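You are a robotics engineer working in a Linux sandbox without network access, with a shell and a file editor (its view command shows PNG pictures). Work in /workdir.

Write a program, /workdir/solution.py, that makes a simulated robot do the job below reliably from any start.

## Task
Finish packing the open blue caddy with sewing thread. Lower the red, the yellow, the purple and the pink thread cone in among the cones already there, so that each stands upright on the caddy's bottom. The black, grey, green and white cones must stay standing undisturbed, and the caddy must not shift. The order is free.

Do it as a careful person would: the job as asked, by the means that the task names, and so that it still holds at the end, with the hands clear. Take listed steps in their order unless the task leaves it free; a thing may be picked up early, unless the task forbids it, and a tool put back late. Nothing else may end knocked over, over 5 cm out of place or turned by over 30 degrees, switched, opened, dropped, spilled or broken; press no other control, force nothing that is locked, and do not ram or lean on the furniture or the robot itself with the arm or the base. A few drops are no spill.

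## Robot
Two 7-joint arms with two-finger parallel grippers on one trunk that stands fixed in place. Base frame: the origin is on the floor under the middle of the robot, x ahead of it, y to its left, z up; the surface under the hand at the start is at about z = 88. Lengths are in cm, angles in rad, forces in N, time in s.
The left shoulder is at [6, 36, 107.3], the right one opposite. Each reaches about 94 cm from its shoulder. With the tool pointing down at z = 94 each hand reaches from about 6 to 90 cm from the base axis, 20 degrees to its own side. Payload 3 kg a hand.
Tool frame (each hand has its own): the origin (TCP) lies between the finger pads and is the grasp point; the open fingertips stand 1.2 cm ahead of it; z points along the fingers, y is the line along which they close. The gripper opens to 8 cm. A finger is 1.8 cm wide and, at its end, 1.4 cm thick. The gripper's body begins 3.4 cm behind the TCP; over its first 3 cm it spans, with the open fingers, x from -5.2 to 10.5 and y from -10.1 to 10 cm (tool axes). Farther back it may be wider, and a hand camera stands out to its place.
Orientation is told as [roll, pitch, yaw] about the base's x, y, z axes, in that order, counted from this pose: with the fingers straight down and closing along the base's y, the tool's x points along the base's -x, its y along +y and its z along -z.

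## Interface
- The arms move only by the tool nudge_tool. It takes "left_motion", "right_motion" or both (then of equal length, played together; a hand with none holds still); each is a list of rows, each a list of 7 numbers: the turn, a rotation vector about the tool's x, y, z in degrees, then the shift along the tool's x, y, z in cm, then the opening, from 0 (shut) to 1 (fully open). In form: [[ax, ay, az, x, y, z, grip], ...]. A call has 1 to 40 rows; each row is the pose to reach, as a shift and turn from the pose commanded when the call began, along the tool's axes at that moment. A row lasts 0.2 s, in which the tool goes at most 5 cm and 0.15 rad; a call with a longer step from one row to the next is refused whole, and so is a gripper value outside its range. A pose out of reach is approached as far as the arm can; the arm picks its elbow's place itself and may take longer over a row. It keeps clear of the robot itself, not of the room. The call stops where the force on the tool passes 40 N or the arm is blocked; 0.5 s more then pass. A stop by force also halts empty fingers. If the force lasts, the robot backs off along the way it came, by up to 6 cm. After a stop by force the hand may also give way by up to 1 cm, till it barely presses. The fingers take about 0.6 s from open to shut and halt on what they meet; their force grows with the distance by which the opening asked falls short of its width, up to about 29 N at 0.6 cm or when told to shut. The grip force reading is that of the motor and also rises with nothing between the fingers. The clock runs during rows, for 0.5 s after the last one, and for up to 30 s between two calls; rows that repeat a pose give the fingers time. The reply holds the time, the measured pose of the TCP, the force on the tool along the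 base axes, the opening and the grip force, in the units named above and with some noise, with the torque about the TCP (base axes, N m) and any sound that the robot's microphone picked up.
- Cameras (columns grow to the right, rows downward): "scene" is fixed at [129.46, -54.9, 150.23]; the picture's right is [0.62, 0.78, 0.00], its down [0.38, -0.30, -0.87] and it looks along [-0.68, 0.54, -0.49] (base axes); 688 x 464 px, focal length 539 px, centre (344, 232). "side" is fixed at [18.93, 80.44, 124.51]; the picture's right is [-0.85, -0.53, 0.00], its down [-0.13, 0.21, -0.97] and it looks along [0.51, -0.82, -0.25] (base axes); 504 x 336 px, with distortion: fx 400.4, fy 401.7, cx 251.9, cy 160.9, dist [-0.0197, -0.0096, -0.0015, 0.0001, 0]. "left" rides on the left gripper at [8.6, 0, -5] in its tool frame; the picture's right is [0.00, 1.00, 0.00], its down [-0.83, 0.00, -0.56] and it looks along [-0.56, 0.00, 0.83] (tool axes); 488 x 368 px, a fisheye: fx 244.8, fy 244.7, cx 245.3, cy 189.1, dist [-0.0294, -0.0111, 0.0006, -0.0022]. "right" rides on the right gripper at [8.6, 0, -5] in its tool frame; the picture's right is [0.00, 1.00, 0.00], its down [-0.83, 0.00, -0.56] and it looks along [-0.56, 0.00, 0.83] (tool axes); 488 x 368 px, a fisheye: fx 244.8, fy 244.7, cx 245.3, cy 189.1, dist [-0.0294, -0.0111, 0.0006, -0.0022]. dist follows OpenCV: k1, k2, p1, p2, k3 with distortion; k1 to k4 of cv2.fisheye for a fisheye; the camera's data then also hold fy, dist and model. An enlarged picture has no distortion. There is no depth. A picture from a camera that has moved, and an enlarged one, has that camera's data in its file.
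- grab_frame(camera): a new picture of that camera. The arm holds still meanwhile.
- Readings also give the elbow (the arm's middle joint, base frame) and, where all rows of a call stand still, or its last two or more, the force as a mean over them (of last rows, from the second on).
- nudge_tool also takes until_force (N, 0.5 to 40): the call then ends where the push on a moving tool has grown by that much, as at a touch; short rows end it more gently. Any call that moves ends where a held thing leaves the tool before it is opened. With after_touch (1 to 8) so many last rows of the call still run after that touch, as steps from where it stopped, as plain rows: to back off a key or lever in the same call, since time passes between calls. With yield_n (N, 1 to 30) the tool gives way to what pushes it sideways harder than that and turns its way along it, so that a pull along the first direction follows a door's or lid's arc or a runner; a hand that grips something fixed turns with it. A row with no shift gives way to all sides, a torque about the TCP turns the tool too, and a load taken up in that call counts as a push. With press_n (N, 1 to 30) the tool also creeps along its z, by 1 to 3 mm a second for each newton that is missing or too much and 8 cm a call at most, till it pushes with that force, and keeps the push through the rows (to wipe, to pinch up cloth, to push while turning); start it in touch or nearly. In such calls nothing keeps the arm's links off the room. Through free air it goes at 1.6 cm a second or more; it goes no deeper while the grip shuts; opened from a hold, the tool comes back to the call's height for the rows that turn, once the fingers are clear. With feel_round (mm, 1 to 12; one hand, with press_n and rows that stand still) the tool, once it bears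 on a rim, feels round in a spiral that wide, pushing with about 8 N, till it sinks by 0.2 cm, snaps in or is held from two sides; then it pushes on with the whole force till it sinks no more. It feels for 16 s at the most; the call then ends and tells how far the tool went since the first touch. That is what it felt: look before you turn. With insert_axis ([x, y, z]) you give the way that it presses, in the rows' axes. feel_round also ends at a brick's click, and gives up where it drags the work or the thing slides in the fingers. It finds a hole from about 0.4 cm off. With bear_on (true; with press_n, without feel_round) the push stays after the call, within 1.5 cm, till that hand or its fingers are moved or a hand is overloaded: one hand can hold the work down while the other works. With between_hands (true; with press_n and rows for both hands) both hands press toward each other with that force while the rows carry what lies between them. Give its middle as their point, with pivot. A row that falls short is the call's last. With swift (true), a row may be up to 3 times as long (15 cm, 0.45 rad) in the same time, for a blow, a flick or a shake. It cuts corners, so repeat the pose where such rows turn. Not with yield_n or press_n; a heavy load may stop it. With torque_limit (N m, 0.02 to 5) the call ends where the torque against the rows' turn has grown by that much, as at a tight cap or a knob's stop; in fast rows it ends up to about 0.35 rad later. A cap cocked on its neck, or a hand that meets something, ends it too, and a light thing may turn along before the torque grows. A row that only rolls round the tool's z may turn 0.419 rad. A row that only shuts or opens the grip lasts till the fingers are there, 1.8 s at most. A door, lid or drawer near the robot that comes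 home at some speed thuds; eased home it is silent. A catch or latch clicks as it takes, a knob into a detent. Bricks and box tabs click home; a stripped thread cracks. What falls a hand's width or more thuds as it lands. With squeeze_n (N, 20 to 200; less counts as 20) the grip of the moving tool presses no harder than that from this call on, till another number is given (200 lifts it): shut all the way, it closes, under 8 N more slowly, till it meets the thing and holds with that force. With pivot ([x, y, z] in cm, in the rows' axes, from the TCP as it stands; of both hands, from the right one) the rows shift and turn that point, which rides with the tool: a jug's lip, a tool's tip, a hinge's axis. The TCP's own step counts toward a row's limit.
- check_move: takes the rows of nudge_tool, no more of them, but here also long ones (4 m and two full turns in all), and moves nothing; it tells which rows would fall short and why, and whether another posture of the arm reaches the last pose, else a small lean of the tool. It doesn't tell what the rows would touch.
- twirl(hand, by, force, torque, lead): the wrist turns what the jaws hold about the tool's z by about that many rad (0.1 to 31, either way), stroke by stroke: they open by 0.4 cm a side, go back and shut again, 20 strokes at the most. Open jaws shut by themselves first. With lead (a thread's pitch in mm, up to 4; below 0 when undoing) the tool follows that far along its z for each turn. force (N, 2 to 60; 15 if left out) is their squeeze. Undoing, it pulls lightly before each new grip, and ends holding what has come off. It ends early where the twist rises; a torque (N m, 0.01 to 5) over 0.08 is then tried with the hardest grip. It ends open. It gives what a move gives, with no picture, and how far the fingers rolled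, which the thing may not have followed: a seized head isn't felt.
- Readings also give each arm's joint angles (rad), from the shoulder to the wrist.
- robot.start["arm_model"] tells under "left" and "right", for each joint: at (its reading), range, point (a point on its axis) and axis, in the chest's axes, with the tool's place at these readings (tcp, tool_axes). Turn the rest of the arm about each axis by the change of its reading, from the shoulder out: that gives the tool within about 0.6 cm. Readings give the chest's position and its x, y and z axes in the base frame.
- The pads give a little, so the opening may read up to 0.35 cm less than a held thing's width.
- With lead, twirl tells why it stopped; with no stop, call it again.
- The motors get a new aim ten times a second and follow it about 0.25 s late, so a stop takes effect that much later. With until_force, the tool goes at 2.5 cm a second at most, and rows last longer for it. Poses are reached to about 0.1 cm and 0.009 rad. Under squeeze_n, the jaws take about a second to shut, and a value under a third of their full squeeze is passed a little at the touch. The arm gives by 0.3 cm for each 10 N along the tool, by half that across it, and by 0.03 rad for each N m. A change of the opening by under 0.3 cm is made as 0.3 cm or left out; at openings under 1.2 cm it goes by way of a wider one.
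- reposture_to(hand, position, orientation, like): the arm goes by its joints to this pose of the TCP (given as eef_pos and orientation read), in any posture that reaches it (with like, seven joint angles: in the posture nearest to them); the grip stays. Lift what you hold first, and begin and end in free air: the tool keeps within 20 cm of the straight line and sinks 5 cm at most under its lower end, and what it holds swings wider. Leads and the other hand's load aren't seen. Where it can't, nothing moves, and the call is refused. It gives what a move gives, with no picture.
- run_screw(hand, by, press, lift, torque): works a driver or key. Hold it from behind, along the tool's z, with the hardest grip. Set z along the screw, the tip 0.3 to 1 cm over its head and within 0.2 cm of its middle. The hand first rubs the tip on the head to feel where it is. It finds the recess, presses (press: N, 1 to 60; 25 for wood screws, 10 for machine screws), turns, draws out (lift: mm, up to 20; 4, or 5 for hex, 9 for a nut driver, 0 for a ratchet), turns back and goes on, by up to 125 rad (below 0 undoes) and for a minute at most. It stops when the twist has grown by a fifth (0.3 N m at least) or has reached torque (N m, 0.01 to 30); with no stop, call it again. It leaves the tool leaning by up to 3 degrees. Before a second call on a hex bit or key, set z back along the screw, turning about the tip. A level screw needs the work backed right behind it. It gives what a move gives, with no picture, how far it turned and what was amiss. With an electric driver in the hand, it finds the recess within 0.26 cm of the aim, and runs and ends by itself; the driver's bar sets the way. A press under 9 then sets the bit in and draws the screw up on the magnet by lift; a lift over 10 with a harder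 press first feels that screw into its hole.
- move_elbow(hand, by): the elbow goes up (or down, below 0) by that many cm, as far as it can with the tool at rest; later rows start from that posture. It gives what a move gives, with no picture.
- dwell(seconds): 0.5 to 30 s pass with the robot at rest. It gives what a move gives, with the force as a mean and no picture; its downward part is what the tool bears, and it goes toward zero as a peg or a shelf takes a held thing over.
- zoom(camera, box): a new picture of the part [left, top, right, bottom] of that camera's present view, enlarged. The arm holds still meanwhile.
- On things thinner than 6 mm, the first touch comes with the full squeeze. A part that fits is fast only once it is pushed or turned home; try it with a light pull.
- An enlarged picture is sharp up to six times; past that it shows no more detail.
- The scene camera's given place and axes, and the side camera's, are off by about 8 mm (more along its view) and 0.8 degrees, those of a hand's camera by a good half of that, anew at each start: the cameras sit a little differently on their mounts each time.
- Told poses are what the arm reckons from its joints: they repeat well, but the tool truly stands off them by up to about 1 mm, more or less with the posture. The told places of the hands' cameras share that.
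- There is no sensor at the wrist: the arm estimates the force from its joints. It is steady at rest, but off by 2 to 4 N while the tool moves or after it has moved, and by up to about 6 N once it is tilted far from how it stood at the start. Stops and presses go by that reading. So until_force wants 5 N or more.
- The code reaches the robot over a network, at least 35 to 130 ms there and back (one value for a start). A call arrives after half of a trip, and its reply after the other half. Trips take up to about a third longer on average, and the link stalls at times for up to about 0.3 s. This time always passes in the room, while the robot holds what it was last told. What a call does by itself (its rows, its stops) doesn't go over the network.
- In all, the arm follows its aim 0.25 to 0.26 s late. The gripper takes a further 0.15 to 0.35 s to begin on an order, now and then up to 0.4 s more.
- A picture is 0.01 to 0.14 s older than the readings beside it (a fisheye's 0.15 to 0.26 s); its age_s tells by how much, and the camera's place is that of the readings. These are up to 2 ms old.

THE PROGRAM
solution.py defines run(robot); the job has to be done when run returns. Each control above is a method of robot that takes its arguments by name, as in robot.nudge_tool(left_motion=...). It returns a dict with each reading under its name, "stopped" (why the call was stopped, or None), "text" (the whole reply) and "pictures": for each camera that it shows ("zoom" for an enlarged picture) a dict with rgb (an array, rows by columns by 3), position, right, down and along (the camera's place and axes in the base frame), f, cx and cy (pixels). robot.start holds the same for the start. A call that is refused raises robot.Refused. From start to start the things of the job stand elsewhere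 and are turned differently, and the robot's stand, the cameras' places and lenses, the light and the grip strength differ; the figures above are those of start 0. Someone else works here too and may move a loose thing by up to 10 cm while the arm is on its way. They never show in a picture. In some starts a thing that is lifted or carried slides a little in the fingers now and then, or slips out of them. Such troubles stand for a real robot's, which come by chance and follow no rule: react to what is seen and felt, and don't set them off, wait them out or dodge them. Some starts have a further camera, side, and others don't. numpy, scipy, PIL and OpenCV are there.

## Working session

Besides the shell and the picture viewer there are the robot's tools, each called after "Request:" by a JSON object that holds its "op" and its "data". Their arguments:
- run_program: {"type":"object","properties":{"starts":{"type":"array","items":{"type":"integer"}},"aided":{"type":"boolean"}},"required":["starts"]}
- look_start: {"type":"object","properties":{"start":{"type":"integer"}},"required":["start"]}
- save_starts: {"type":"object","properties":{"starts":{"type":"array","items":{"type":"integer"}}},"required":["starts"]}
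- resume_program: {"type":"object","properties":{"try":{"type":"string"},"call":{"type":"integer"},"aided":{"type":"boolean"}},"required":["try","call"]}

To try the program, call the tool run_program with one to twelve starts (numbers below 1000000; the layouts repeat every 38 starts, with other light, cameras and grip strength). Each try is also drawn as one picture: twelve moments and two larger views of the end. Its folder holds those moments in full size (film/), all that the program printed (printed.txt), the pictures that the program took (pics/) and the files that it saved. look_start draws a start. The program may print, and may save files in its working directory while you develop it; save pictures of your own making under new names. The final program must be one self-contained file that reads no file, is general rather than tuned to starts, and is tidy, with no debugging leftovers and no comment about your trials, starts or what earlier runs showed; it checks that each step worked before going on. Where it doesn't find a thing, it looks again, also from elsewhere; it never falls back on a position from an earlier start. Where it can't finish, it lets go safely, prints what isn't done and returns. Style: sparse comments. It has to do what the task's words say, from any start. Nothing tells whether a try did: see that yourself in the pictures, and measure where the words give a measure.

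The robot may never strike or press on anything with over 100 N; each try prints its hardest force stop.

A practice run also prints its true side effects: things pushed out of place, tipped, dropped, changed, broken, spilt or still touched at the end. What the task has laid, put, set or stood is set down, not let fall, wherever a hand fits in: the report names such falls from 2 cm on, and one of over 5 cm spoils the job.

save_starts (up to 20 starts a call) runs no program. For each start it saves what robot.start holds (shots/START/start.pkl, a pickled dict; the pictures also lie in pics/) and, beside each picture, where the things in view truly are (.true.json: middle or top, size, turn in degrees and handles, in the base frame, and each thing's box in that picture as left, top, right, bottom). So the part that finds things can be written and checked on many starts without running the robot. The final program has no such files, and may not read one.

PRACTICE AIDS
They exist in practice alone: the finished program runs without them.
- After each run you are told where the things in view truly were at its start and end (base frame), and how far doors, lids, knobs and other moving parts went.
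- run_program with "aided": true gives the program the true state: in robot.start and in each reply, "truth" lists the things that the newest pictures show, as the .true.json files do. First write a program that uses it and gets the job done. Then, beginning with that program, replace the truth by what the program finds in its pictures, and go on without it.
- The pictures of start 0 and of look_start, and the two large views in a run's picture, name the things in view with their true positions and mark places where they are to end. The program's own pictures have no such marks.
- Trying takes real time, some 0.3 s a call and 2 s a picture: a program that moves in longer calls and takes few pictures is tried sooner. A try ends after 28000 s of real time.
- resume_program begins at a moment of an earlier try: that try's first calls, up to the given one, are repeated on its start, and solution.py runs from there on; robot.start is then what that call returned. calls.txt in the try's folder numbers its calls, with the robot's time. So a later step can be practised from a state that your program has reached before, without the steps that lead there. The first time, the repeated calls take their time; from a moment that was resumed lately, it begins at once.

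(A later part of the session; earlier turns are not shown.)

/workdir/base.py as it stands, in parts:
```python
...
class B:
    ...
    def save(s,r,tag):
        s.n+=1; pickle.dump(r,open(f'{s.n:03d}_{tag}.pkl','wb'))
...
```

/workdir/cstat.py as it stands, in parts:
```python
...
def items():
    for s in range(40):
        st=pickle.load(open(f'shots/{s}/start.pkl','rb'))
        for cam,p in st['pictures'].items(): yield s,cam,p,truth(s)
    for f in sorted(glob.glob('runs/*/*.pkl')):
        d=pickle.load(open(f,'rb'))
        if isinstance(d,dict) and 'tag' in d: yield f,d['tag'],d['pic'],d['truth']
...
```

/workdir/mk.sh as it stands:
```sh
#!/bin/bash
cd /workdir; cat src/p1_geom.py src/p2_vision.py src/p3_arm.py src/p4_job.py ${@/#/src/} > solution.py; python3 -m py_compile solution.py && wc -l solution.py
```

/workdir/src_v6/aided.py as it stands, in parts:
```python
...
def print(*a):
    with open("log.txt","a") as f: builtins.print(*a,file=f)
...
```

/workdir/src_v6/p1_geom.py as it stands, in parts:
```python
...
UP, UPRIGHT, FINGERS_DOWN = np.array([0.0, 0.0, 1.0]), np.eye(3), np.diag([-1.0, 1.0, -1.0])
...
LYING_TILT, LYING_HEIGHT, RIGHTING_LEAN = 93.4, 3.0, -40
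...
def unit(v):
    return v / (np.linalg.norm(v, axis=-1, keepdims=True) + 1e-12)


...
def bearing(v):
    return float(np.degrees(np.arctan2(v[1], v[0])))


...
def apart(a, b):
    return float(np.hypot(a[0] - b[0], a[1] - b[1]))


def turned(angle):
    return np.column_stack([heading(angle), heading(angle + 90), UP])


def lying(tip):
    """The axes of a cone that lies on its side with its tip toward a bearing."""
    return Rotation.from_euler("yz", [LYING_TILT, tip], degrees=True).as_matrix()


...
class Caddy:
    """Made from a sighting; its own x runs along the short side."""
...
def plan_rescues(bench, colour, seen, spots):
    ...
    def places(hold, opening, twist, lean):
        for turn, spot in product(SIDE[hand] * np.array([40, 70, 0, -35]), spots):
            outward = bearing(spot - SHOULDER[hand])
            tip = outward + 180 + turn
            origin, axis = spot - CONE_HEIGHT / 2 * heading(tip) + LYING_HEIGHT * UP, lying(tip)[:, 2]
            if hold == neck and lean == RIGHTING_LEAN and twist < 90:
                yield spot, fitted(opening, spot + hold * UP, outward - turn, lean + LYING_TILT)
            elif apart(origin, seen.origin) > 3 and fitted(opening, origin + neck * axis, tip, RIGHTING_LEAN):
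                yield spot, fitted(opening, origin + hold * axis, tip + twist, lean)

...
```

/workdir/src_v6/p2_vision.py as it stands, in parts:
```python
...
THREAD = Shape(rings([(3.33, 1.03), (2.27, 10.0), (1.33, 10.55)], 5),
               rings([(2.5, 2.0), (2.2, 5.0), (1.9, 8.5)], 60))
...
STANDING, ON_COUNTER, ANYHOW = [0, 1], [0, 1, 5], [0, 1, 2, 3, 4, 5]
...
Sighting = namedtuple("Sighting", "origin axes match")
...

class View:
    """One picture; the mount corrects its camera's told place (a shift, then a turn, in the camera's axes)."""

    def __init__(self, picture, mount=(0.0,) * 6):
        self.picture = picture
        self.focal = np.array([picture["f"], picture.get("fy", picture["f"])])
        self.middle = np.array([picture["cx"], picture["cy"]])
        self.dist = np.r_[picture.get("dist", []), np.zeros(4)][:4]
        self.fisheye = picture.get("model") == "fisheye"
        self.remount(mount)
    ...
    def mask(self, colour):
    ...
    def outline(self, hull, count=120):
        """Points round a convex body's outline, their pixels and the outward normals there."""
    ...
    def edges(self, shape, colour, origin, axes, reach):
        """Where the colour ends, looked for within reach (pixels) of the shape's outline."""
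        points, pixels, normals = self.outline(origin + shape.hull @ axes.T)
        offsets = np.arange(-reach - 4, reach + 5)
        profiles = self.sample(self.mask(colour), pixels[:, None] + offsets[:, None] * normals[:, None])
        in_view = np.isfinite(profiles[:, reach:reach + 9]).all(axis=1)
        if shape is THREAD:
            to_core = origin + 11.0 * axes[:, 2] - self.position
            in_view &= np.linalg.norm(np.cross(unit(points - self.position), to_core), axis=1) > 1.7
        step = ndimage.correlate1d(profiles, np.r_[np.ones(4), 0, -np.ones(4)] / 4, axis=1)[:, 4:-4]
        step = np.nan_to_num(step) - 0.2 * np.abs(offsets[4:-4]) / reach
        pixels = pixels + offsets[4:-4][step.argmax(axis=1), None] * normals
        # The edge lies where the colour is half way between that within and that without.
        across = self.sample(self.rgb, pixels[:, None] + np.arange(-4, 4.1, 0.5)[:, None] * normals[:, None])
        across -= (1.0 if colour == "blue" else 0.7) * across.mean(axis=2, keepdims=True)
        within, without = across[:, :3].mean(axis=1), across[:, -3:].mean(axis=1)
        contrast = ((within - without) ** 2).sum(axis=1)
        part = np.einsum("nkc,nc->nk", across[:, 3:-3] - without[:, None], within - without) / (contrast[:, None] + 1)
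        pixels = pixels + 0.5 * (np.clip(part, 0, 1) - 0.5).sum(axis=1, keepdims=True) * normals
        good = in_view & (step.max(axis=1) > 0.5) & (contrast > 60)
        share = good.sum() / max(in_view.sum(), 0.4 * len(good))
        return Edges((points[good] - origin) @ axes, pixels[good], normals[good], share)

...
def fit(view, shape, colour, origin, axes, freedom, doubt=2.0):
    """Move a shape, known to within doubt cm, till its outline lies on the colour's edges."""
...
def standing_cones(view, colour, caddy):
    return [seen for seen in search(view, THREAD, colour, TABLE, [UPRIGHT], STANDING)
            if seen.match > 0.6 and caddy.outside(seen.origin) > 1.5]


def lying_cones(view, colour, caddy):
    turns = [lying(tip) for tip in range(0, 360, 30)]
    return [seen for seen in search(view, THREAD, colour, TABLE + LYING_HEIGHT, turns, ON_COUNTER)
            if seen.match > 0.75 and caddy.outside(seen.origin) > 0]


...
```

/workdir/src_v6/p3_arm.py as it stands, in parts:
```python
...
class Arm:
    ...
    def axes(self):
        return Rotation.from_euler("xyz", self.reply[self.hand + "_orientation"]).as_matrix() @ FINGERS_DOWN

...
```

View /workdir/v/s149.png

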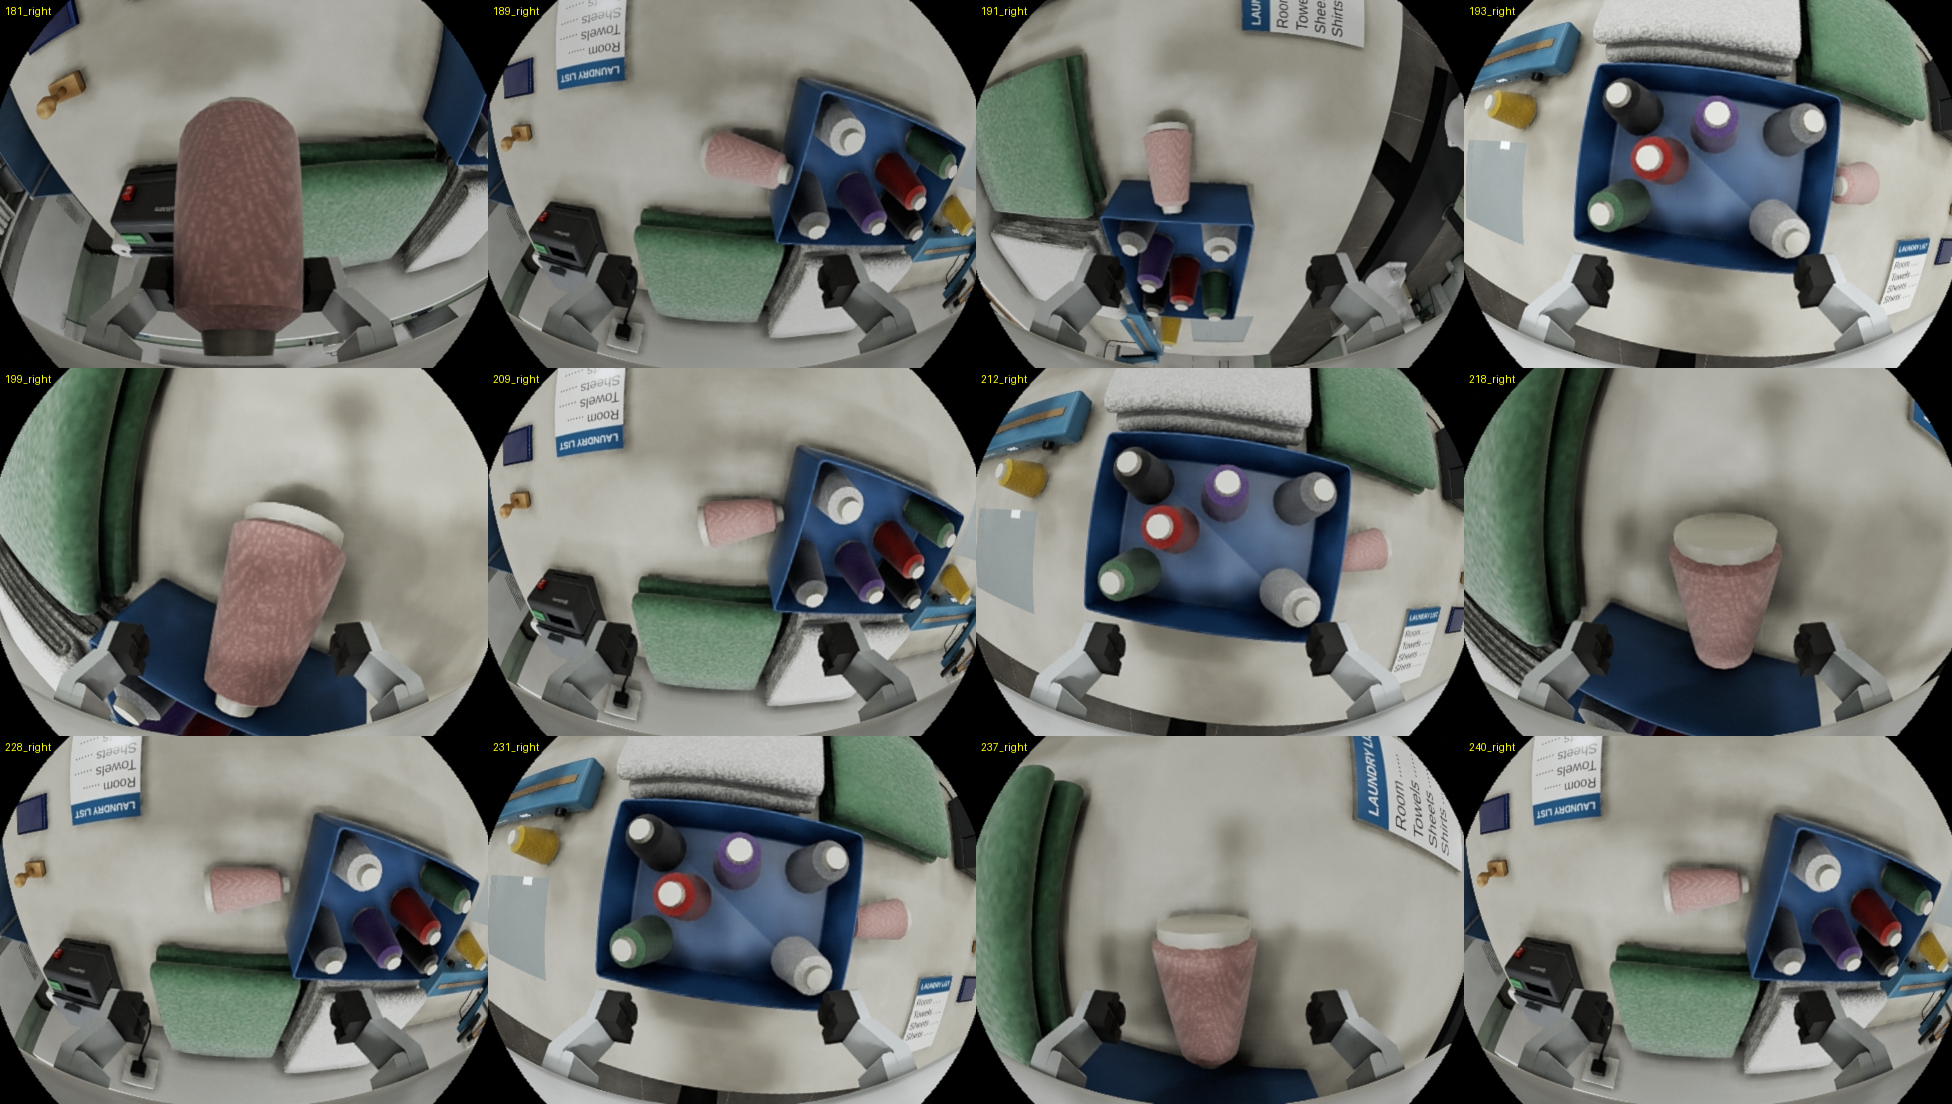

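```bash
cd /workdir && ./mk.sh dev.py
```

```text
1168 solution.py
```

Request:
{"op": "resume_program", "data": {"try": "033_start149", "call": 190, "aided": true}}

```text
start 149: the program ran to its end; ended at 715 s after 136 calls; force stops 0; side effects: none; picture: runs/034_start149/film.png
truly, at the start (base frame, cm): thread cone middle [59.4, 23.6, 93.7], turned 75.0 degrees; room caddy top [84.4, -2.0, 88.3], turned -90.0 degrees; thread cone middle [90.8, 33.5, 93.7], turned 48.0 degrees; thread cone middle [61.3, -9.4, 93.7], turned 48.0 degrees; thread cone middle [89.9, -43.6, 93.7], turned -43.0 degrees; thread cone middle [90.9, 8.5, 94.1], turned 180.0 degrees; thread cone middle [90.9, -12.5, 94.1], turned -180.0 degrees; thread cone middle [77.9, 8.5, 94.1], turned 180.0 degrees; thread cone middle [77.9, -12.5, 94.1], turned 180.0 degrees; laundry list pad middle [68.0, -48.0, 88.4], turned -86.0 degrees; room caddy middle [84.4, -2.0, 93.0], turned -90.0 degrees
truly, at the end (base frame, cm): thread cone middle [84.4, 3.9, 94.1], turned 98.0 degrees; room caddy top [84.4, -2.0, 88.3], turned -90.0 degrees; thread cone middle [78.6, -1.5, 94.1], turned 22.0 degrees; thread cone middle [89.7, -2.3, 94.1], turned 24.0 degrees; thread cone middle [84.5, -7.2, 94.1], turned -91.0 degrees; thread cone middle [90.9, 8.5, 94.1], turned 180.0 degrees; thread cone middle [90.9, -12.5, 94.1], turned 180.0 degrees; thread cone middle [77.9, 8.5, 94.1], turned 180.0 degrees; thread cone middle [77.9, -12.5, 94.1], turned 180.0 degrees; laundry list pad middle [68.0, -48.0, 88.4], turned -86.0 degrees; film sleeve middle [75.0, 45.0, 88.0], its own corners [[85.0, 58.0, 88.0], [65.0, 58.0, 88.0], [65.0, 32.0, 88.0], [85.0, 32.0, 88.0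]], 100% lying open
truly, parts that move: bag sealer timer dial turns from -80 (shut) to 80 (open) degrees: -80 at the start, -80 to -80 on the way, -80 at the end; bag sealer arm turns from 0 (shut) to 18 (open) degrees: -0 at the start, -0 to -0 on the way, -0 at the end; tickets drawer slides from 0 (shut) to 390 (open) mm: 0 at the start, 0 to 0 on the way, 0 at the end; ticket printer print key slides from 0 (shut) to 3 (open) mm: -0 at the start, -0 to -0 on the way, -0 at the end; ticket printer power switch turns from 0 (shut) to 24 (open) degrees: -0 at the start, -0 to -0 on the way, -0 at the end; ticket printer lid turns from 0 (shut) to 95 (open) degrees: -0 at the start, -0 to -0 on the way, -0 at the end
```

```bash
cd /workdir && cut -c1-210 runs/034_start149/log.txt | sed 's/ J\[.*//' | grep -v "^   look" | head -110; ls runs/034_start149/*.pkl | xargs -n1 basename | tr '\n' ' '
```

```text
  396.0 l tcp[ 52.    41.94 124.01] err0.06 y-18 l12 r0 op7.96 f[-2.6, -0.8, -0.9]  
  400.1 r tcp[ 52.03 -42.09 123.91] err0.13 y18 l12 r0 op7.99 f[0.5, 0.5, 1.7]  
  401.7 r tcp[ 52.04 -42.08 123.9 ] err0.10 y18 l12 r0 op7.99 f[0.6, 0.5, 1.8]  
  405.6 r tcp[ 66.28 -22.63 119.62] err0.05 y103 l-9 r0 op7.99 f[2.4, -0.7, -1.5]  
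  409.4 r tcp[ 80.65  -3.34 115.32] err0.12 y188 l-30 r0 op7.99 f[0.9, 0.4, 1.1] rel[  3.75   7.24 -21.22] cone[84.4, 3.9, 94.1] tilt0 
   fit find_caddy blue [84.97 -1.4  88.34] moved0.15 m0.95
  411.4 r tcp[ 80.24  -2.35 115.38] err0.12 y189 l-30 r0 op7.99 f[0.4, -0.9, -0.3] rel[  4.16   6.25 -21.28] cone[84.4, 3.9, 94.1] tilt0 
  415.4 r tcp[ 74.95 -10.93 116.96] err0.07 y109 l0 r0 op7.99 f[1.8, 1.5, -0.7]  
  419.4 r tcp[ 73.24  -6.7  116.98] err0.05 y24 l0 r0 op7.99 f[2.5, 0.1, -0.7]  
  423.2 r tcp[ 51.97 -42.01 124.06] err0.07 y18 l12 r0 op7.99 f[2.3, 1.1, -0.7]  
  424.1 l tcp[ 52.02  41.95 124.01] err0.04 y-18 l12 r0 op7.96 f[-2.7, 0.3, -0.4]  
  428.0 l tcp[ 66.03  20.67 119.73] err0.08 y-104 l-9 r0 op7.96 f[-3.0, 0.5, -1.5]  
  431.8 l tcp[ 80.15  -0.65 115.35] err0.04 y-190 l-30 r0 op7.96 f[-1.6, -0.2, -1.9] rel[  4.25   4.55 -21.25] cone[84.4, 3.9, 94.1] tilt0 
  435.8 l tcp[ 74.02   8.63 116.94] err0.10 y-110 l0 r0 op7.96 f[-2.6, -0.2, -1.4]  
  439.8 l tcp[ 72.22   4.58 117.01] err0.02 y-25 l0 r0 op7.96 f[-2.0, 0.6, -0.3]  
   fit contents blue [84.52 -1.88 88.  ] moved0.01 m0.93
   INSPECT set() [('grey', array([ 90.97, -12.46])), ('green', array([77.98,  8.64])), ('white', array([ 78.07, -12.51])), ('purple', array([89.88, -2.26])), ('black', array([91.03,  8.69])), ('red', array([84.
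  448.9 l tcp[ 51.92  41.99 123.96] err0.09 y-18 l12 r0 op7.96 f[-2.5, -1.9, -0.6]  
  451.9 l tcp[ 65.98  42.   123.95] err0.05 y12 l10 r0 op7.96 f[-4.3, 1.0, -1.4]  
  455.9 l tcp[ 50.    17.99 123.97] err0.03 y-10 l-12 r0 op7.96 f[-2.2, 0.9, -0.8]  
  460.1 l tcp[ 47.96  50.04 123.91] err0.11 y20 l-10 r0 op7.96 f[-2.7, -0.9, -1.5]  
  464.5 l tcp[ 67.96  20.06 123.98] err0.07 y-20 l10 r0 op7.96 f[-3.5, 0.1, -2.3]  
  468.4 l tcp[ 51.9   41.96 124.03] err0.11 y-18 l12 r0 op7.96 f[-2.0, -1.2, -1.5]  
  469.8 r tcp[ 51.96 -41.97 124.01] err0.05 y18 l12 r0 op7.99 f[2.6, -1.0, -3.1]  
   SURVEY {'left': array([ 0.11, -0.1 , -0.65,  0.01,  0.09, -0.09]), 'right': array([ 0.3 ,  0.34,  0.34, -0.23,  0.16,  0.12])} [84.53 -1.88 88.4 ] -179.7747054146133 {'black': array([91.03,  8.69, 88.4 ]), '
   CHECK every row is in reach
RESCUE right pink [ 86.24 -30.18  91.  ] 104 pick 104 -10 0 8.0 place [ 65.34 -29.46  91.47] 148 -10
  472.0 r tcp[ 51.96 -41.97 124.01] err0.04 y18 l12 r0 op7.99 f[2.6, -1.0, -3.1]  
  475.8 r tcp[ 81.34 -27.82 112.46] err0.10 y104 l-10 r0 op7.99 f[1.2, -0.2, -1.0] rel[  4.16   3.22 -21.76] cone[85.5, -24.6, 90.7] tilt93 
  482.5 r tcp[ 85.09 -27.44  98.41] err0.14 y104 l-10 r0 op7.99 f[2.2, 1.0, -1.0] rel[ 0.41  2.84 -7.71] cone[85.5, -24.6, 90.7] tilt93 
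   fit confirm pink [ 86.72 -30.19  91.17] moved0.47 m0.70
  486.6 r tcp[ 85.83 -27.35  91.41] err0.08 y104 l-10 r0 op7.99 f[1.1, -0.1, -0.2] rel[-0.33  2.75 -0.71] cone[85.5, -24.6, 90.7] tilt93 
  488.3 r tcp[ 85.86 -27.33  91.43] err0.03 y104 l-10 r0 op5.25 f[2.7, 0.3, -0.7] rel[-0.56  2.73 -0.73] cone[85.3, -24.6, 90.7] tilt93 
  492.6 r tcp[ 81.38 -27.73 112.45] err0.06 y104 l-10 r0 op5.25 f[1.0, 0.6, -3.0] rel[-0.48  2.73 -0.75] cone[80.9, -25.0, 111.7] tilt93 
  495.2 r tcp[ 65.34 -29.57 112.48] err0.11 y148 l-10 r0 op5.25 f[0.8, 1.4, -3.2] rel[-2.34  1.57 -0.78] cone[63.0, -28.0, 111.7] tilt93 
  503.5 r tcp[ 65.35 -29.53  94.45] err0.07 y148 l-10 r0 op5.25 f[2.9, -1.9, -3.5] rel[-2.35  1.63 -0.75] cone[63.0, -27.9, 93.7] tilt93 
  509.0 r tcp[ 65.38 -29.52  91.43] err1.46 y148 l-10 r0 op5.25 f[1.5, 0.1, -2.1] rel[-2.28  1.62 -0.73] cone[63.1, -27.9, 90.7] tilt93 stopped in row 24 (right hand): the force on the tool changed by as much a
  510.3 r tcp[ 65.38 -29.51  91.43] err0.01 y148 l-10 r0 op5.66 f[1.2, 0.3, -1.9] rel[-2.28  1.61 -0.73] cone[63.1, -27.9, 90.7] tilt93 
  511.7 r tcp[ 65.38 -29.52  91.43] err0.00 y148 l-10 r0 op6.07 f[1.3, 0.3, -2.0] rel[-2.28  1.62 -0.73] cone[63.1, -27.9, 90.7] tilt93 
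  513.0 r tcp[ 65.38 -29.52  91.43] err0.00 y148 l-10 r0 op7.96 f[1.3, 0.2, -1.9] rel[-2.28  1.62 -0.73] cone[63.1, -27.9, 90.7] tilt93 
  517.0 r tcp[ 65.28 -29.47 111.53] err0.12 y148 l-10 r0 op7.96 f[2.2, -0.4, -1.0] rel[ -2.18   1.57 -20.83] cone[63.1, -27.9, 90.7] tilt93 
  522.5 r tcp[ 57.62 -28.68 116.98] err0.08 y8 l0 r0 op7.96 f[1.9, -0.8, -2.5]  
  527.7 r tcp[ 68.6  -15.66 116.14] err0.06 y98 l-15 r0 op7.96 f[1.5, 0.4, -2.8]  
  531.8 r tcp[ 79.6   -2.67 115.39] err0.07 y188 l-30 r0 op7.96 f[2.7, -1.9, -1.4] rel[  4.8    6.57 -21.29] cone[84.4, 3.9, 94.1] tilt0 
   fit contents blue [84.52 -1.87 88.  ] moved0.02 m0.95
   INSPECT set() [('grey', array([ 90.97, -12.46])), ('green', array([77.83,  8.64])), ('white', array([ 77.92, -12.51])), ('purple', array([89.88, -2.26])), ('black', array([91.03,  8.69])), ('red', array([84.
   CHECK every row is in reach
RESCUE right pink [ 67.54 -31.25  91.  ] 146 pick 146 -40 0 6.6 place [61.   -1.   97.75] 72 53.400000000000006
  533.5 r tcp[ 79.59  -2.67 115.4 ] err0.06 y188 l-30 r0 op6.59 f[2.6, -1.7, -1.3] rel[  4.81   6.57 -21.3 ] cone[84.4, 3.9, 94.1] tilt0 
  536.6 r tcp[ 60.   -26.12 112.46] err0.06 y146 l-40 r0 op6.59 f[2.6, 1.0, -2.3] rel[  3.1   -1.78 -21.76] cone[63.1, -27.9, 90.7] tilt93 
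  543.2 r tcp[ 60.04 -26.19  98.12] err0.04 y146 l-40 r0 op6.59 f[2.2, -1.2, -0.2] rel[ 3.06 -1.71 -7.42] cone[63.1, -27.9, 90.7] tilt93 
   fit confirm pink [ 67.88 -31.05  91.19] moved0.39 m0.97
  547.2 r tcp[ 60.38 -26.06  91.1 ] err0.04 y146 l-40 r0 op6.59 f[2.1, 0.2, 0.2] rel[ 2.72 -1.84 -0.4 ] cone[63.1, -27.9, 90.7] tilt93 
  549.0 r tcp[ 60.37 -26.06  91.11] err0.02 y146 l-40 r0 op4.92 f[1.9, -0.1, 0.4] rel[ 2.73 -1.84 -0.41] cone[63.1, -27.9, 90.7] tilt93 
  553.2 r tcp[ 60.05 -26.13 112.52] err0.05 y146 l-40 r0 op4.92 f[0.8, 0.2, -1.4] rel[ 2.75 -1.87 -0.42] cone[62.8, -28.0, 112.1] tilt93 
  557.9 r tcp[ 61.01  -0.96 112.52] err0.05 y72 l53 r0 op4.92 f[-0.1, -2.9, -3.4] rel[ 0.19  0.56 -3.22] cone[61.2, -0.4, 109.3] tilt1 
  563.6 r tcp[ 60.99  -0.92 100.77] err0.08 y72 l53 r0 op4.92 f[1.4, -0.1, -2.7] rel[ 0.21  0.62 -3.27] cone[61.2, -0.3, 97.5] tilt1 
  570.2 r tcp[61.08 -0.97 97.06] err0.81 y72 l53 r0 op4.92 f[1.5, -2.1, -1.2] rel[ 0.22  0.57 -3.26] cone[61.3, -0.4, 93.8] tilt0 stopped in row 30 (right hand): the force on the tool changed by as much as was 
  571.6 r tcp[61.08 -0.97 97.05] err0.01 y72 l53 r0 op5.33 f[1.8, -2.2, -1.3] rel[ 0.22  0.57 -3.35] cone[61.3, -0.4, 93.7] tilt0 
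  573.0 r tcp[61.08 -0.97 97.06] err0.00 y72 l53 r0 op5.74 f[1.9, -2.3, -1.3] rel[ 0.22  0.57 -3.36] cone[61.3, -0.4, 93.7] tilt0 
  574.0 r tcp[61.08 -0.97 97.06] err0.00 y72 l53 r0 op6.62 f[1.8, -2.3, -1.3] rel[ 0.22  0.57 -3.36] cone[61.3, -0.4, 93.7] tilt0 
  577.3 r tcp[ 60.98  -1.05 111.47] err0.13 y72 l53 r0 op6.62 f[0.7, -3.8, -3.5] rel[  0.32   0.65 -17.77] cone[61.3, -0.4, 93.7] tilt0 
  578.3 r tcp[ 60.98  -1.04 111.47] err0.09 y72 l53 r0 op7.99 f[0.7, -3.9, -3.4] rel[  0.32   0.64 -17.77] cone[61.3, -0.4, 93.7] tilt0 
  581.6 r tcp[ 56.31  -3.94 116.97] err0.14 y32 l0 r0 op7.99 f[0.9, -0.7, -0.8]  
  587.7 r tcp[ 79.63  -2.67 115.43] err0.08 y188 l-30 r0 op7.99 f[-0.3, -0.7, 0.0] rel[  4.77   6.57 -21.33] cone[84.4, 3.9, 94.1] tilt0 
   fit contents blue [84.51 -1.89 88.  ] moved0.02 m0.95
   INSPECT set() [('grey', array([ 90.97, -12.46])), ('green', array([77.99,  8.49])), ('white', array([ 77.92, -12.51])), ('purple', array([89.88, -2.26])), ('black', array([91.03,  8.69])), ('red', array([84.
PLAN right pink [61.06 -0.61 88.  ] [84.33 -7.82 88.4 ] score0.49 lean15 depth2.4 (33, 8.0, 10, 6.6)
  593.4 r tcp[ 70.3   -1.61 114.  ] err0.07 y111 l-8 r0 op7.99 f[1.8, -0.4, -1.0] rel[ -9.     1.21 -20.3 ] cone[61.3, -0.4, 93.7] tilt0 
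  597.1 r tcp[ 61.    -0.64 112.56] err0.09 y33 l15 r0 op7.99 f[0.7, -0.4, -1.6] rel[  0.3    0.24 -18.86] cone[61.3, -0.4, 93.7] tilt0 
   CHECK every row is in reach
  602.2 r tcp[ 61.08  -0.66 102.27] err0.07 y33 l15 r0 op7.99 f[2.1, -2.9, -1.9] rel[ 0.22  0.26 -8.57] cone[61.3, -0.4, 93.7] tilt0 
   fit confirm pink [61.11 -0.51 88.  ] moved0.11 m0.97
  604.0 r tcp[ 61.06  -0.45 100.56] err0.08 y33 l15 r0 op7.99 f[1.9, -2.2, -2.4] rel[ 0.24  0.05 -6.86] cone[61.3, -0.4, 93.7] tilt0 
   fit confirm pink [61.15 -0.51 88.  ] moved0.04 m1.00
  605.8 r tcp[61.12 -0.55 98.82] err0.05 y33 l15 r0 op7.99 f[0.9, 0.3, -2.1] rel[ 0.18  0.15 -5.12] cone[61.3, -0.4, 93.7] tilt0 
   fit confirm pink [61.11 -0.49 88.  ] moved0.05 m1.00
  607.6 r tcp[61.11 -0.52 97.08] err0.04 y33 l15 r0 op7.99 f[2.5, -1.1, -1.2] rel[ 0.19  0.12 -3.38] cone[61.3, -0.4, 93.7] tilt0 
   fit confirm pink [61.14 -0.47 88.  ] moved0.03 m1.00
  609.2 r tcp[61.12 -0.42 97.1 ] err0.05 y33 l15 r0 op7.99 f[2.2, 0.3, -2.0] rel[ 0.18  0.02 -3.4 ] cone[61.3, -0.4, 93.7] tilt0 
  611.2 r tcp[61.13 -0.43 97.11] err0.03 y33 l15 r0 op4.96 f[2.3, -0.2, -2.2] rel[ 0.17  0.13 -3.31] cone[61.3, -0.3, 93.8] tilt0 
  614.4 r tcp[ 61.12  -0.43 111.47] err0.04 y33 l15 r0 op4.88 f[3.0, -2.2, -1.8] rel[-0.02  0.23 -3.57] cone[61.1, -0.2, 107.9] tilt4 
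   fit hang pink [ 60.68  -0.02 102.24] moved0.60 m0.99
   HANG [-0.14  0.08 -9.23] 3.6
  616.1 r tcp[ 61.12  -0.43 111.46] err0.04 y33 l15 r0 op4.88 f[3.1, -2.1, -1.8] rel[-0.02  0.23 -3.56] cone[61.1, -0.2, 107.9] tilt4 
  619.4 r tcp[ 82.79  -8.31 111.58] err0.10 y10 l15 r0 op4.88 f[0.5, -0.7, -1.9] rel[ 0.01  0.31 -3.68] cone[82.8, -8.0, 107.9] tilt6 
   fit hang pink [ 82.54  -7.51 102.24] moved0.84 m0.99
   HANG [-0.16  0.24 -9.34] 5.7
  621.2 r tcp[ 82.9   -8.57 111.52] err0.06 y10 l15 r0 op4.88 f[-0.3, -1.8, -1.3] rel[ 0.    0.27 -3.62] cone[82.9, -8.3, 107.9] tilt6 
  627.0 r tcp[84.54 -8.07 99.8 ] err0.08 y10 l15 r0 op4.88 f[-0.8, -0.8, -1.7] rel[ 0.06  0.27 -3.7 ] cone[84.6, -7.8, 96.1] tilt6 
  629.9 r tcp[84.52 -8.06 98.11] err1.37 y10 l15 r0 op4.88 f[2.4, -1.7, -0.4] rel[ 0.08  0.26 -3.71] cone[84.6, -7.8, 94.4] tilt6 stopped in row 11 (right hand): the force on the tool changed by as much as was 
  631.2 r tcp[84.51 -8.04 98.12] err0.02 y10 l15 r0 op5.29 f[2.4, -0.7, 0.0] rel[ 0.09  0.34 -3.72] cone[84.6, -7.7, 94.4] tilt5 
  632.5 r tcp[84.51 -8.03 98.13] err0.03 y10 l15 r0 op5.7 f[2.4, -0.8, -0.3] rel[ 0.09  0.53 -3.83] cone[84.6, -7.5, 94.3] tilt3 
  633.6 r tcp[84.51 -8.03 98.13] err0.02 y10 l15 r0 op6.59 f[2.3, -0.9, -0.3] rel[-0.01  0.83 -4.03] cone[84.5, -7.2, 94.1] tilt0 
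  636.6 r tcp[ 82.85  -8.56 111.48] err0.09 y10 l15 r0 op6.59 f[2.2, -2.1, -2.7] rel[  1.65   1.36 -17.38] cone[84.5, -7.2, 94.1] tilt0 
  637.7 r tcp[ 82.85  -8.56 111.48] err0.07 y10 l15 r0 op7.99 f[2.2, -2.0, -2.6] rel[  1.65   1.36 -17.38] cone[84.5, -7.2, 94.1] tilt0 
  641.7 r tcp[ 74.71  -8.22 113.37] err0.07 y99 l-7 r0 op7.99 f[1.3, 0.4, -1.6] rel[  3.19  -4.28 -19.27] cone[77.9, -12.5, 94.1] tilt0 
  645.8 r tcp[ 79.66  -2.57 115.29] err0.10 y188 l-30 r0 op7.99 f[2.8, -0.8, -1.6] rel[  4.84  -4.63 -21.19] cone[84.5, -7.2, 94.1] tilt0 
   fit contents blue [84.52 -1.88 88.  ] moved0.01 m0.95
   INSPECT set() [('pink', array([84.65, -7.08])), ('grey', array([ 90.97, -12.46])), ('green', array([77.98,  8.64])), ('white', array([ 77.92, -12.51])), ('purple', array([89.88, -2.26])), ('black', array([91
PLAN left yellow [90.77 33.65 88.  ] [78.63 -1.63 88.4 ] score0.56 lean20 depth2.4 (-2, 8.0, -27, 5.7)
  651.0 r tcp[ 65.8  -22.4  119.69] err0.10 y103 l-9 r0 op7.99 f[1.6, 0.5, -1.7]  
  654.9 r tcp[ 52.02 -42.   124.05] err0.05 y18 l12 r0 op7.99 f[2.1, -0.1, 0.2]  
  658.5 l tcp[ 89.24  33.77 112.52] err0.08 y-2 l20 r0 op7.96 f[-3.2, -0.1, -1.7] rel[  1.56  -0.27 -18.82] cone[90.8, 33.5, 93.7] tilt0 
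   CHECK every row is in reach
  663.6 l tcp[ 90.76  33.75 102.38] err0.11 y-2 l20 r0 op7.96 f[-1.7, -0.7, 0.2] rel[ 0.04 -0.25 -8.68] cone[90.8, 33.5, 93.7] tilt0 
   fit confirm yellow [90.86 33.55 88.  ] moved0.13 m1.00
  665.5 l tcp[ 90.86  33.56 100.55] err0.04 y-2 l20 r0 op7.96 f[-2.4, 0.3, -0.6] rel[-0.06 -0.06 -6.85] cone[90.8, 33.5, 93.7] tilt0 
   fit confirm yellow [90.94 33.56 88.  ] moved0.09 m0.98
  667.3 l tcp[90.96 33.53 98.84] err0.04 y-2 l20 r0 op7.96 f[-2.7, 0.8, -0.6] rel[-0.16 -0.03 -5.14] cone[90.8, 33.5, 93.7] tilt0 
001_survey_g.pkl 002_survey_g.pkl 003_look_at_find_caddy.pkl 004_look_at_survey.pkl 005_look_at_survey.pkl 006_look_at_survey.pkl 007_look_at_survey.pkl 008_look_at_survey.pkl 009_look_at_survey.pkl 010_look_around_genexpr.pkl 011_look_around_genexpr.pkl 012_look_around_genexpr.pkl 013_look_around_genexpr.pkl 014_look_around_genexpr.pkl 015_look_around_genexpr.pkl 016_confirm_rescue.pkl 017_look_at_genexpr.pkl 018_look_at_look_into_caddy.pkl 019_confirm_rescue.pkl 020_look_at_genexpr.pkl 021_look_at_look_into_caddy.pkl 022_confirm_grasp.pkl 023_confirm_grasp.pkl 024_confirm_grasp.pkl 025_confirm_grasp.pkl 026_hang_g.pkl 027_hang_g.pkl 028_look_at_look_into_caddy.pkl 029_confirm_grasp.pkl 030_confirm_grasp.pkl 031_confirm_grasp.pkl 032_confirm_grasp.pkl 033_hang_g.pkl 034_hang_g.pkl 035_look_at_look_into_caddy.pkl 
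```

```bash
cd /workdir && cat > t149.py <<'E'
import json, numpy as np, cv2, sys, importlib
from PIL import Image
S=importlib.import_module(sys.argv[1] if len(sys.argv)>1 else 'sol_v6')
globals().update({k:v for k,v in vars(S).items() if not k.startswith('__')})
np.set_printoptions(suppress=True,precision=2,linewidth=200)
M=np.array([0.3,0.34,0.34,-0.23,0.16,0.12])
def load(n):
    p=json.load(open(f'runs/033_start149/pics/{n}.json')); p={k:(np.array(v) if isinstance(v,list) else v) for k,v in p.items()}
    p['rgb']=np.array(Image.open(f'runs/033_start149/pics/{n}.png').convert('RGB')); return View(p,M)
caddy=Caddy(Sighting(np.array([84.53,-1.88,88]),turned(0),1))
tiles=[]
def draw(v,hs):
    im=v.picture['rgb'].copy(); m=v.mask('pink')>0
    im2=im.copy(); im2[m]=(im2[m]*0.5+[0,127,0]).astype(np.uint8)
    for (o,a),c in zip(hs,[(255,255,0),(0,255,255),(255,0,0)]):
        for p in v.outline(o+THREAD.hull@a.T)[1]: cv2.circle(im2,tuple(int(x) for x in p),1,c,-1)
    return im2
for far,near in (('191_right','199_right'),('209_right','218_right'),('228_right','237_right'),('240_right','249_right'),('252_right','261_right'),('264_right','273_right')):
    v=load(far); st=standing_cones(v,'pink',caddy); L=lying_cones(v,'pink',caddy)
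    print(far,'standing',[(s.origin,round(s.match,2)) for s in st],'lying',[(s.origin,round(bearing(s.axes[:,2])),round(s.match,2)) for s in L[:2]])
    if not L: continue
    s=L[0]; w=load(near); c=fit(w,THREAD,'pink',s.origin,s.axes,ANYHOW,1.5)
    print('   ',near,c.origin,round(bearing(c.axes[:,2])),round(np.degrees(np.arccos(c.axes[2,2]))),round(c.match,2),round(apart(c.origin,s.origin),2))
    tiles+= [draw(v,[(s.origin,s.axes)]),draw(w,[(s.origin,s.axes),(c.origin,c.axes)])]
tiles=tiles[:8]
Image.fromarray(np.vstack([np.hstack(tiles[i:i+4]) for i in (0,4)])).save('v/t149.png')
E
python t149.py
```

```text
191_right standing [] lying [(array([ 86.05, -27.07,  91.  ]), 94, 0.77), (array([ 86.06, -27.07,  91.  ]), 94, 0.77)]
    199_right [ 85.9  -27.28  90.68] 99 56 0.92 0.27
209_right standing [] lying [(array([ 86.61, -28.59,  91.  ]), 107, 0.96), (array([ 86.6 , -28.59,  91.  ]), 107, 0.95)]
    218_right [ 86.77 -28.24  91.12] 107 94 0.69 0.38
228_right standing [] lying [(array([ 86.45, -30.44,  91.  ]), 102, 0.98), (array([ 86.47, -30.43,  91.  ]), 103, 0.97)]
    237_right [ 86.34 -28.25  90.24] 103 95 0.73 2.18
240_right standing [] lying [(array([ 86.46, -30.47,  91.  ]), 103, 0.98), (array([ 86.47, -30.46,  91.  ]), 103, 0.98)]
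    249_right [ 86.33 -28.22  90.15] 103 95 0.73 2.25
252_right standing [] lying [(array([ 86.41, -30.5 ,  91.  ]), 102, 0.98), (array([ 86.39, -30.51,  91.  ]), 102, 0.98)]
    261_right [ 86.34 -28.23  90.17] 103 95 0.72 2.27
264_right standing [] lying [(array([ 86.43, -30.48,  91.  ]), 103, 0.97), (array([ 86.43, -30.48,  91.  ]), 103, 0.97)]
    273_right [ 86.33 -28.25  90.19] 103 95 0.71 2.23
```

View /workdir/v/t149.png

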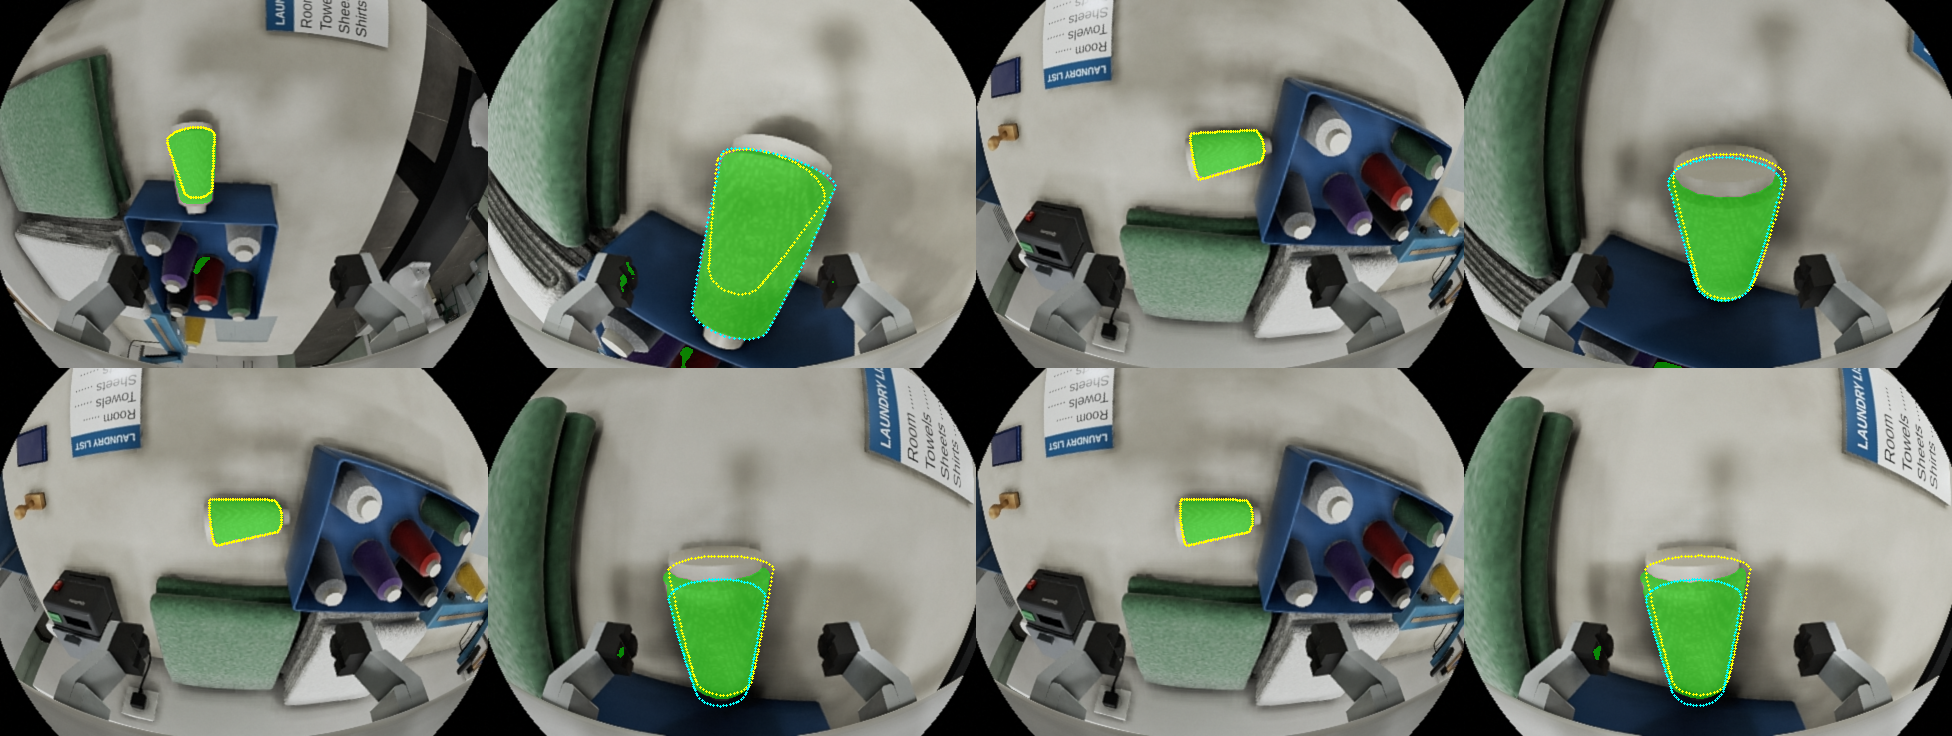

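```bash
cd /workdir && ls runs/031_start103/*.pkl | xargs -n1 basename | tr '\n' ' '; cut -c1-220 runs/031_start103/log.txt | sed 's/ J\[.*//' | grep -A22 "left the tool" | head -50; cat runs/031_start103/calls.txt | head -3; wc -l runs/031_start103/calls.txt; ls src; for d in runs/0[12]*_start*; do n=$(grep -c RESCUE $d/log.txt 2>/dev/null); [ "${n:-0}" != "0" ] && echo -n "$d:$n "; done
```

```text
001_survey_g.pkl 002_survey_g.pkl 003_look_at_find_caddy.pkl 004_look_at_survey.pkl 005_look_at_survey.pkl 006_look_at_survey.pkl 007_look_at_survey.pkl 008_look_at_survey.pkl 009_look_at_survey.pkl 010_confirm_grasp.pkl 011_confirm_grasp.pkl 012_confirm_grasp.pkl 013_confirm_grasp.pkl 014_hang_g.pkl 015_look_at_genexpr.pkl 016_look_at_look_into_caddy.pkl 017_confirm_grasp.pkl 018_confirm_grasp.pkl 019_confirm_grasp.pkl 020_confirm_grasp.pkl 021_hang_g.pkl 022_hang_g.pkl 023_look_at_look_into_caddy.pkl 024_confirm_grasp.pkl 025_confirm_grasp.pkl 026_confirm_grasp.pkl 027_confirm_grasp.pkl 028_hang_g.pkl 029_hang_g.pkl 030_look_at_look_into_caddy.pkl   266.6 l tcp[ 89.92  24.08 111.41] err21.15 y-180 l-30 r-0 op0.0 f[2.6, 3.8, 0.6] rel[  1.48  -7.28 -17.71] cone[91.4, 16.8, 93.7] tilt0 stopped in row 5 (left hand): the held thing left the tool; the commanded pose is 
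  268.1 l tcp[ 89.89  24.1  111.47] err0.07 y-180 l-30 r-0 op5.71 f[2.4, 3.4, 1.1] rel[  1.51  -7.3  -17.77] cone[91.4, 16.8, 93.7] tilt0 
red: the cone slipped out; looking for it again
  271.2 l tcp[ 89.89  24.1  111.46] err0.04 y-180 l-30 r-0 op7.99 f[2.4, 3.4, 1.3] rel[  1.51  -7.3  -17.76] cone[91.4, 16.8, 93.7] tilt0 
  275.1 l tcp[ 79.39  25.6  114.24] err0.03 y-94 l-15 r-0 op7.99 f[1.9, 3.5, -1.0] rel[ 12.01  -8.8  -20.54] cone[91.4, 16.8, 93.7] tilt0 
  278.9 l tcp[ 78.54  25.69 116.97] err0.04 y-8 l0 r0 op7.99 f[1.9, 3.1, 2.4]  
   look 15 look_at_<genexpr>
  283.2 l tcp[ 75.27  13.34 116.16] err0.06 y-100 l-15 r0 op7.99 f[0.3, 3.0, 1.9]  
  287.2 l tcp[ 78.05  -1.05 115.32] err0.09 y-191 l-30 r0 op7.99 f[4.3, 2.1, -0.5] rel[ -1.55   9.55 -21.22] cone[76.5, 8.5, 94.1] tilt0 
   look 16 look_at_look_into_caddy
   fit contents blue [82.97 -2.14 88.  ] moved0.07 m0.95
   INSPECT set() [('grey', array([ 89.41, -12.65])), ('white', array([ 76.36, -12.59])), ('green', array([76.45,  8.41])), ('purple', array([88.55, -2.6 ])), ('black', array([89.5,  8.5]))]
PLAN left red [98.94 25.76 88.  ] [84.19  4.03 88.4 ] score-5.00 leanNone depthNone None
  321.2 l tcp[ 65.    20.47 119.69] err0.05 y-105 l-9 r0 op7.99 f[1.9, 1.5, 1.0]  
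  325.1 l tcp[ 51.97  41.98 124.09] err0.10 y-18 l12 r0 op7.99 f[1.8, 1.5, 1.1]  
  328.3 r tcp[ 83.09 -32.5  112.48] err0.08 y3 l10 r0 op7.99 f[-0.5, -0.5, -1.1] rel[  0.21  -0.3  -18.78] cone[83.3, -32.8, 93.7] tilt0 
   CHECK every row is in reach
  333.3 r tcp[ 83.11 -32.57 102.3 ] err0.06 y3 l10 r0 op7.99 f[0.1, 0.0, 1.2] rel[ 0.19 -0.23 -8.6 ] cone[83.3, -32.8, 93.7] tilt0 
   look 17 confirm_grasp
   fit confirm pink [ 83.36 -32.62  88.  ] moved0.28 m0.99
  335.1 r tcp[ 83.32 -32.64 100.55] err0.05 y3 l10 r0 op7.99 f[0.1, -1.1, 1.8] rel[-0.02 -0.16 -6.85] cone[83.3, -32.8, 93.7] tilt0 
   look 18 confirm_grasp
   fit confirm pink [ 83.39 -32.65  88.  ] moved0.04 m1.00
1 3.0 s nudge_tool
2 4.5 s nudge_tool
3 7.3 s nudge_tool
181 runs/031_start103/calls.txt
aided.py
dev.py
exp1.py
exp2.py
exp3.py
exp4.py
p1_geom.py
p2_vision.py
p3_arm.py
p4_job.py
topple.py
runs/018_start68:8 runs/018_start69:4 runs/018_start72:7 runs/019_start66:2 runs/019_start67:3 runs/019_start71:7 runs/019_start72:1 runs/019_start73:6 runs/019_start75:8 runs/021_start81:2 runs/022_start66:6 runs/022_start67:6 runs/022_start72:9 runs/022_start73:8 runs/022_start75:5 runs/024_start75:1 runs/025_start72:4 
```

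```bash
cd /workdir && cat src/topple.py; python - <<'E'
import re
p='src/p1_geom.py'; s=open(p).read()
s=s.replace('''def lying(tip):
    """The axes of a cone that lies on its side with its tip toward a bearing."""
    return Rotation.from_euler("yz", [LYING_TILT, tip], degrees=True).as_matrix()
''','''def tipped(tip, tilt=LYING_TILT):
    """The axes of a cone that has tipped over toward a bearing."""
    return Rotation.from_euler("yz", [tilt, tip], degrees=True).as_matrix()


def tilt_of(axes):
    return float(np.degrees(np.arccos(np.clip(axes[2, 2], -1, 1))))
''')
s=s.replace("lying(tip)[:, 2]","tipped(tip)[:, 2]")
open(p,'w').write(s)
p='src/p2_vision.py'; s=open(p).read()
s=s.replace('''        if shape is THREAD:
            to_core = origin + 11.0 * axes[:, 2] - self.position
            in_view &= np.linalg.norm(np.cross(unit(points - self.position), to_core), axis=1) > 1.7
''','''        if shape is THREAD:
            in_view &= clear_of_core((points - origin) @ axes, (self.position - origin) @ axes)
''')
s=s.replace('''class View:
''','''def clear_of_core(points, eye):
    """Which points of the thread are hidden by neither the core's tip nor its foot, all in the cone's axes."""
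    rays = unit(points - eye)
    at_foot = eye - rays * eye[2] / np.maximum(rays[:, 2:], 1e-6)
    return (np.linalg.norm(np.cross(rays, 11.0 * UP - eye), axis=1) > 1.7) & (np.linalg.norm(at_foot, axis=1) > 3.4)


class View:
''')
s=s.replace("turns = [lying(tip) for","turns = [tipped(tip) for")
open(p,'w').write(s)
E
./mk.sh && python t149.py solution
```

```text
# ---- development: push a cone over
def _push(job, colour, direction):
    foot=job.bench.cones[colour]; hand=nearer_hand(foot); arm=job.take_turn(hand)
    out=bearing(foot-SHOULDER[hand]); lean=0 if apart(foot,SHOULDER[hand])<66 else 30
    d=heading(direction)
    arm.set_opening(0)
    arm.move(at_height(foot-7*d,CARRY),out,lean)
    arm.move(at_height(foot-7*d,TABLE+10.8),step=2,until_force=8)
    arm.move(at_height(foot+3.5*d,TABLE+10.8),step=1.0)
    arm.rise(); job.robot.dwell(seconds=3); arm.set_opening(8)
def _free(job,colour,direction):
    foot=job.bench.cones[colour]
    P=[foot+k*heading(direction) for k in (-7,-3,3,8,14)]
    return all(job.bench.caddy.outside(p)>6 and 46<p[0]<94 and min(apart(p,f) for f in job.bench.feet(colour))>8 for p in P)
1115 solution.py
191_right standing [] lying []
209_right standing [] lying [(array([ 86.61, -28.59,  91.  ]), 107, 0.96), (array([ 86.6 , -28.59,  91.  ]), 107, 0.95)]
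    218_right [ 86.77 -28.26  91.13] 107 94 1.0 0.37
228_right standing [] lying [(array([ 86.46, -30.43,  91.  ]), 103, 0.97), (array([ 86.47, -30.43,  91.  ]), 103, 0.97)]
    237_right [ 86.7  -30.1   91.29] 103 95 1.0 0.41
240_right standing [] lying [(array([ 86.45, -30.46,  91.  ]), 103, 0.98), (array([ 86.47, -30.46,  91.  ]), 103, 0.98)]
    249_right [ 86.7  -30.1   91.21] 103 95 0.99 0.44
252_right standing [] lying [(array([ 86.4 , -30.51,  91.  ]), 102, 0.98), (array([ 86.39, -30.51,  91.  ]), 102, 0.98)]
    261_right [ 86.71 -30.09  91.21] 103 95 1.0 0.52
264_right standing [] lying [(array([ 86.42, -30.49,  91.  ]), 103, 0.97), (array([ 86.43, -30.48,  91.  ]), 103, 0.97)]
    273_right [ 86.73 -30.14  91.2 ] 103 94 0.97 0.46
```

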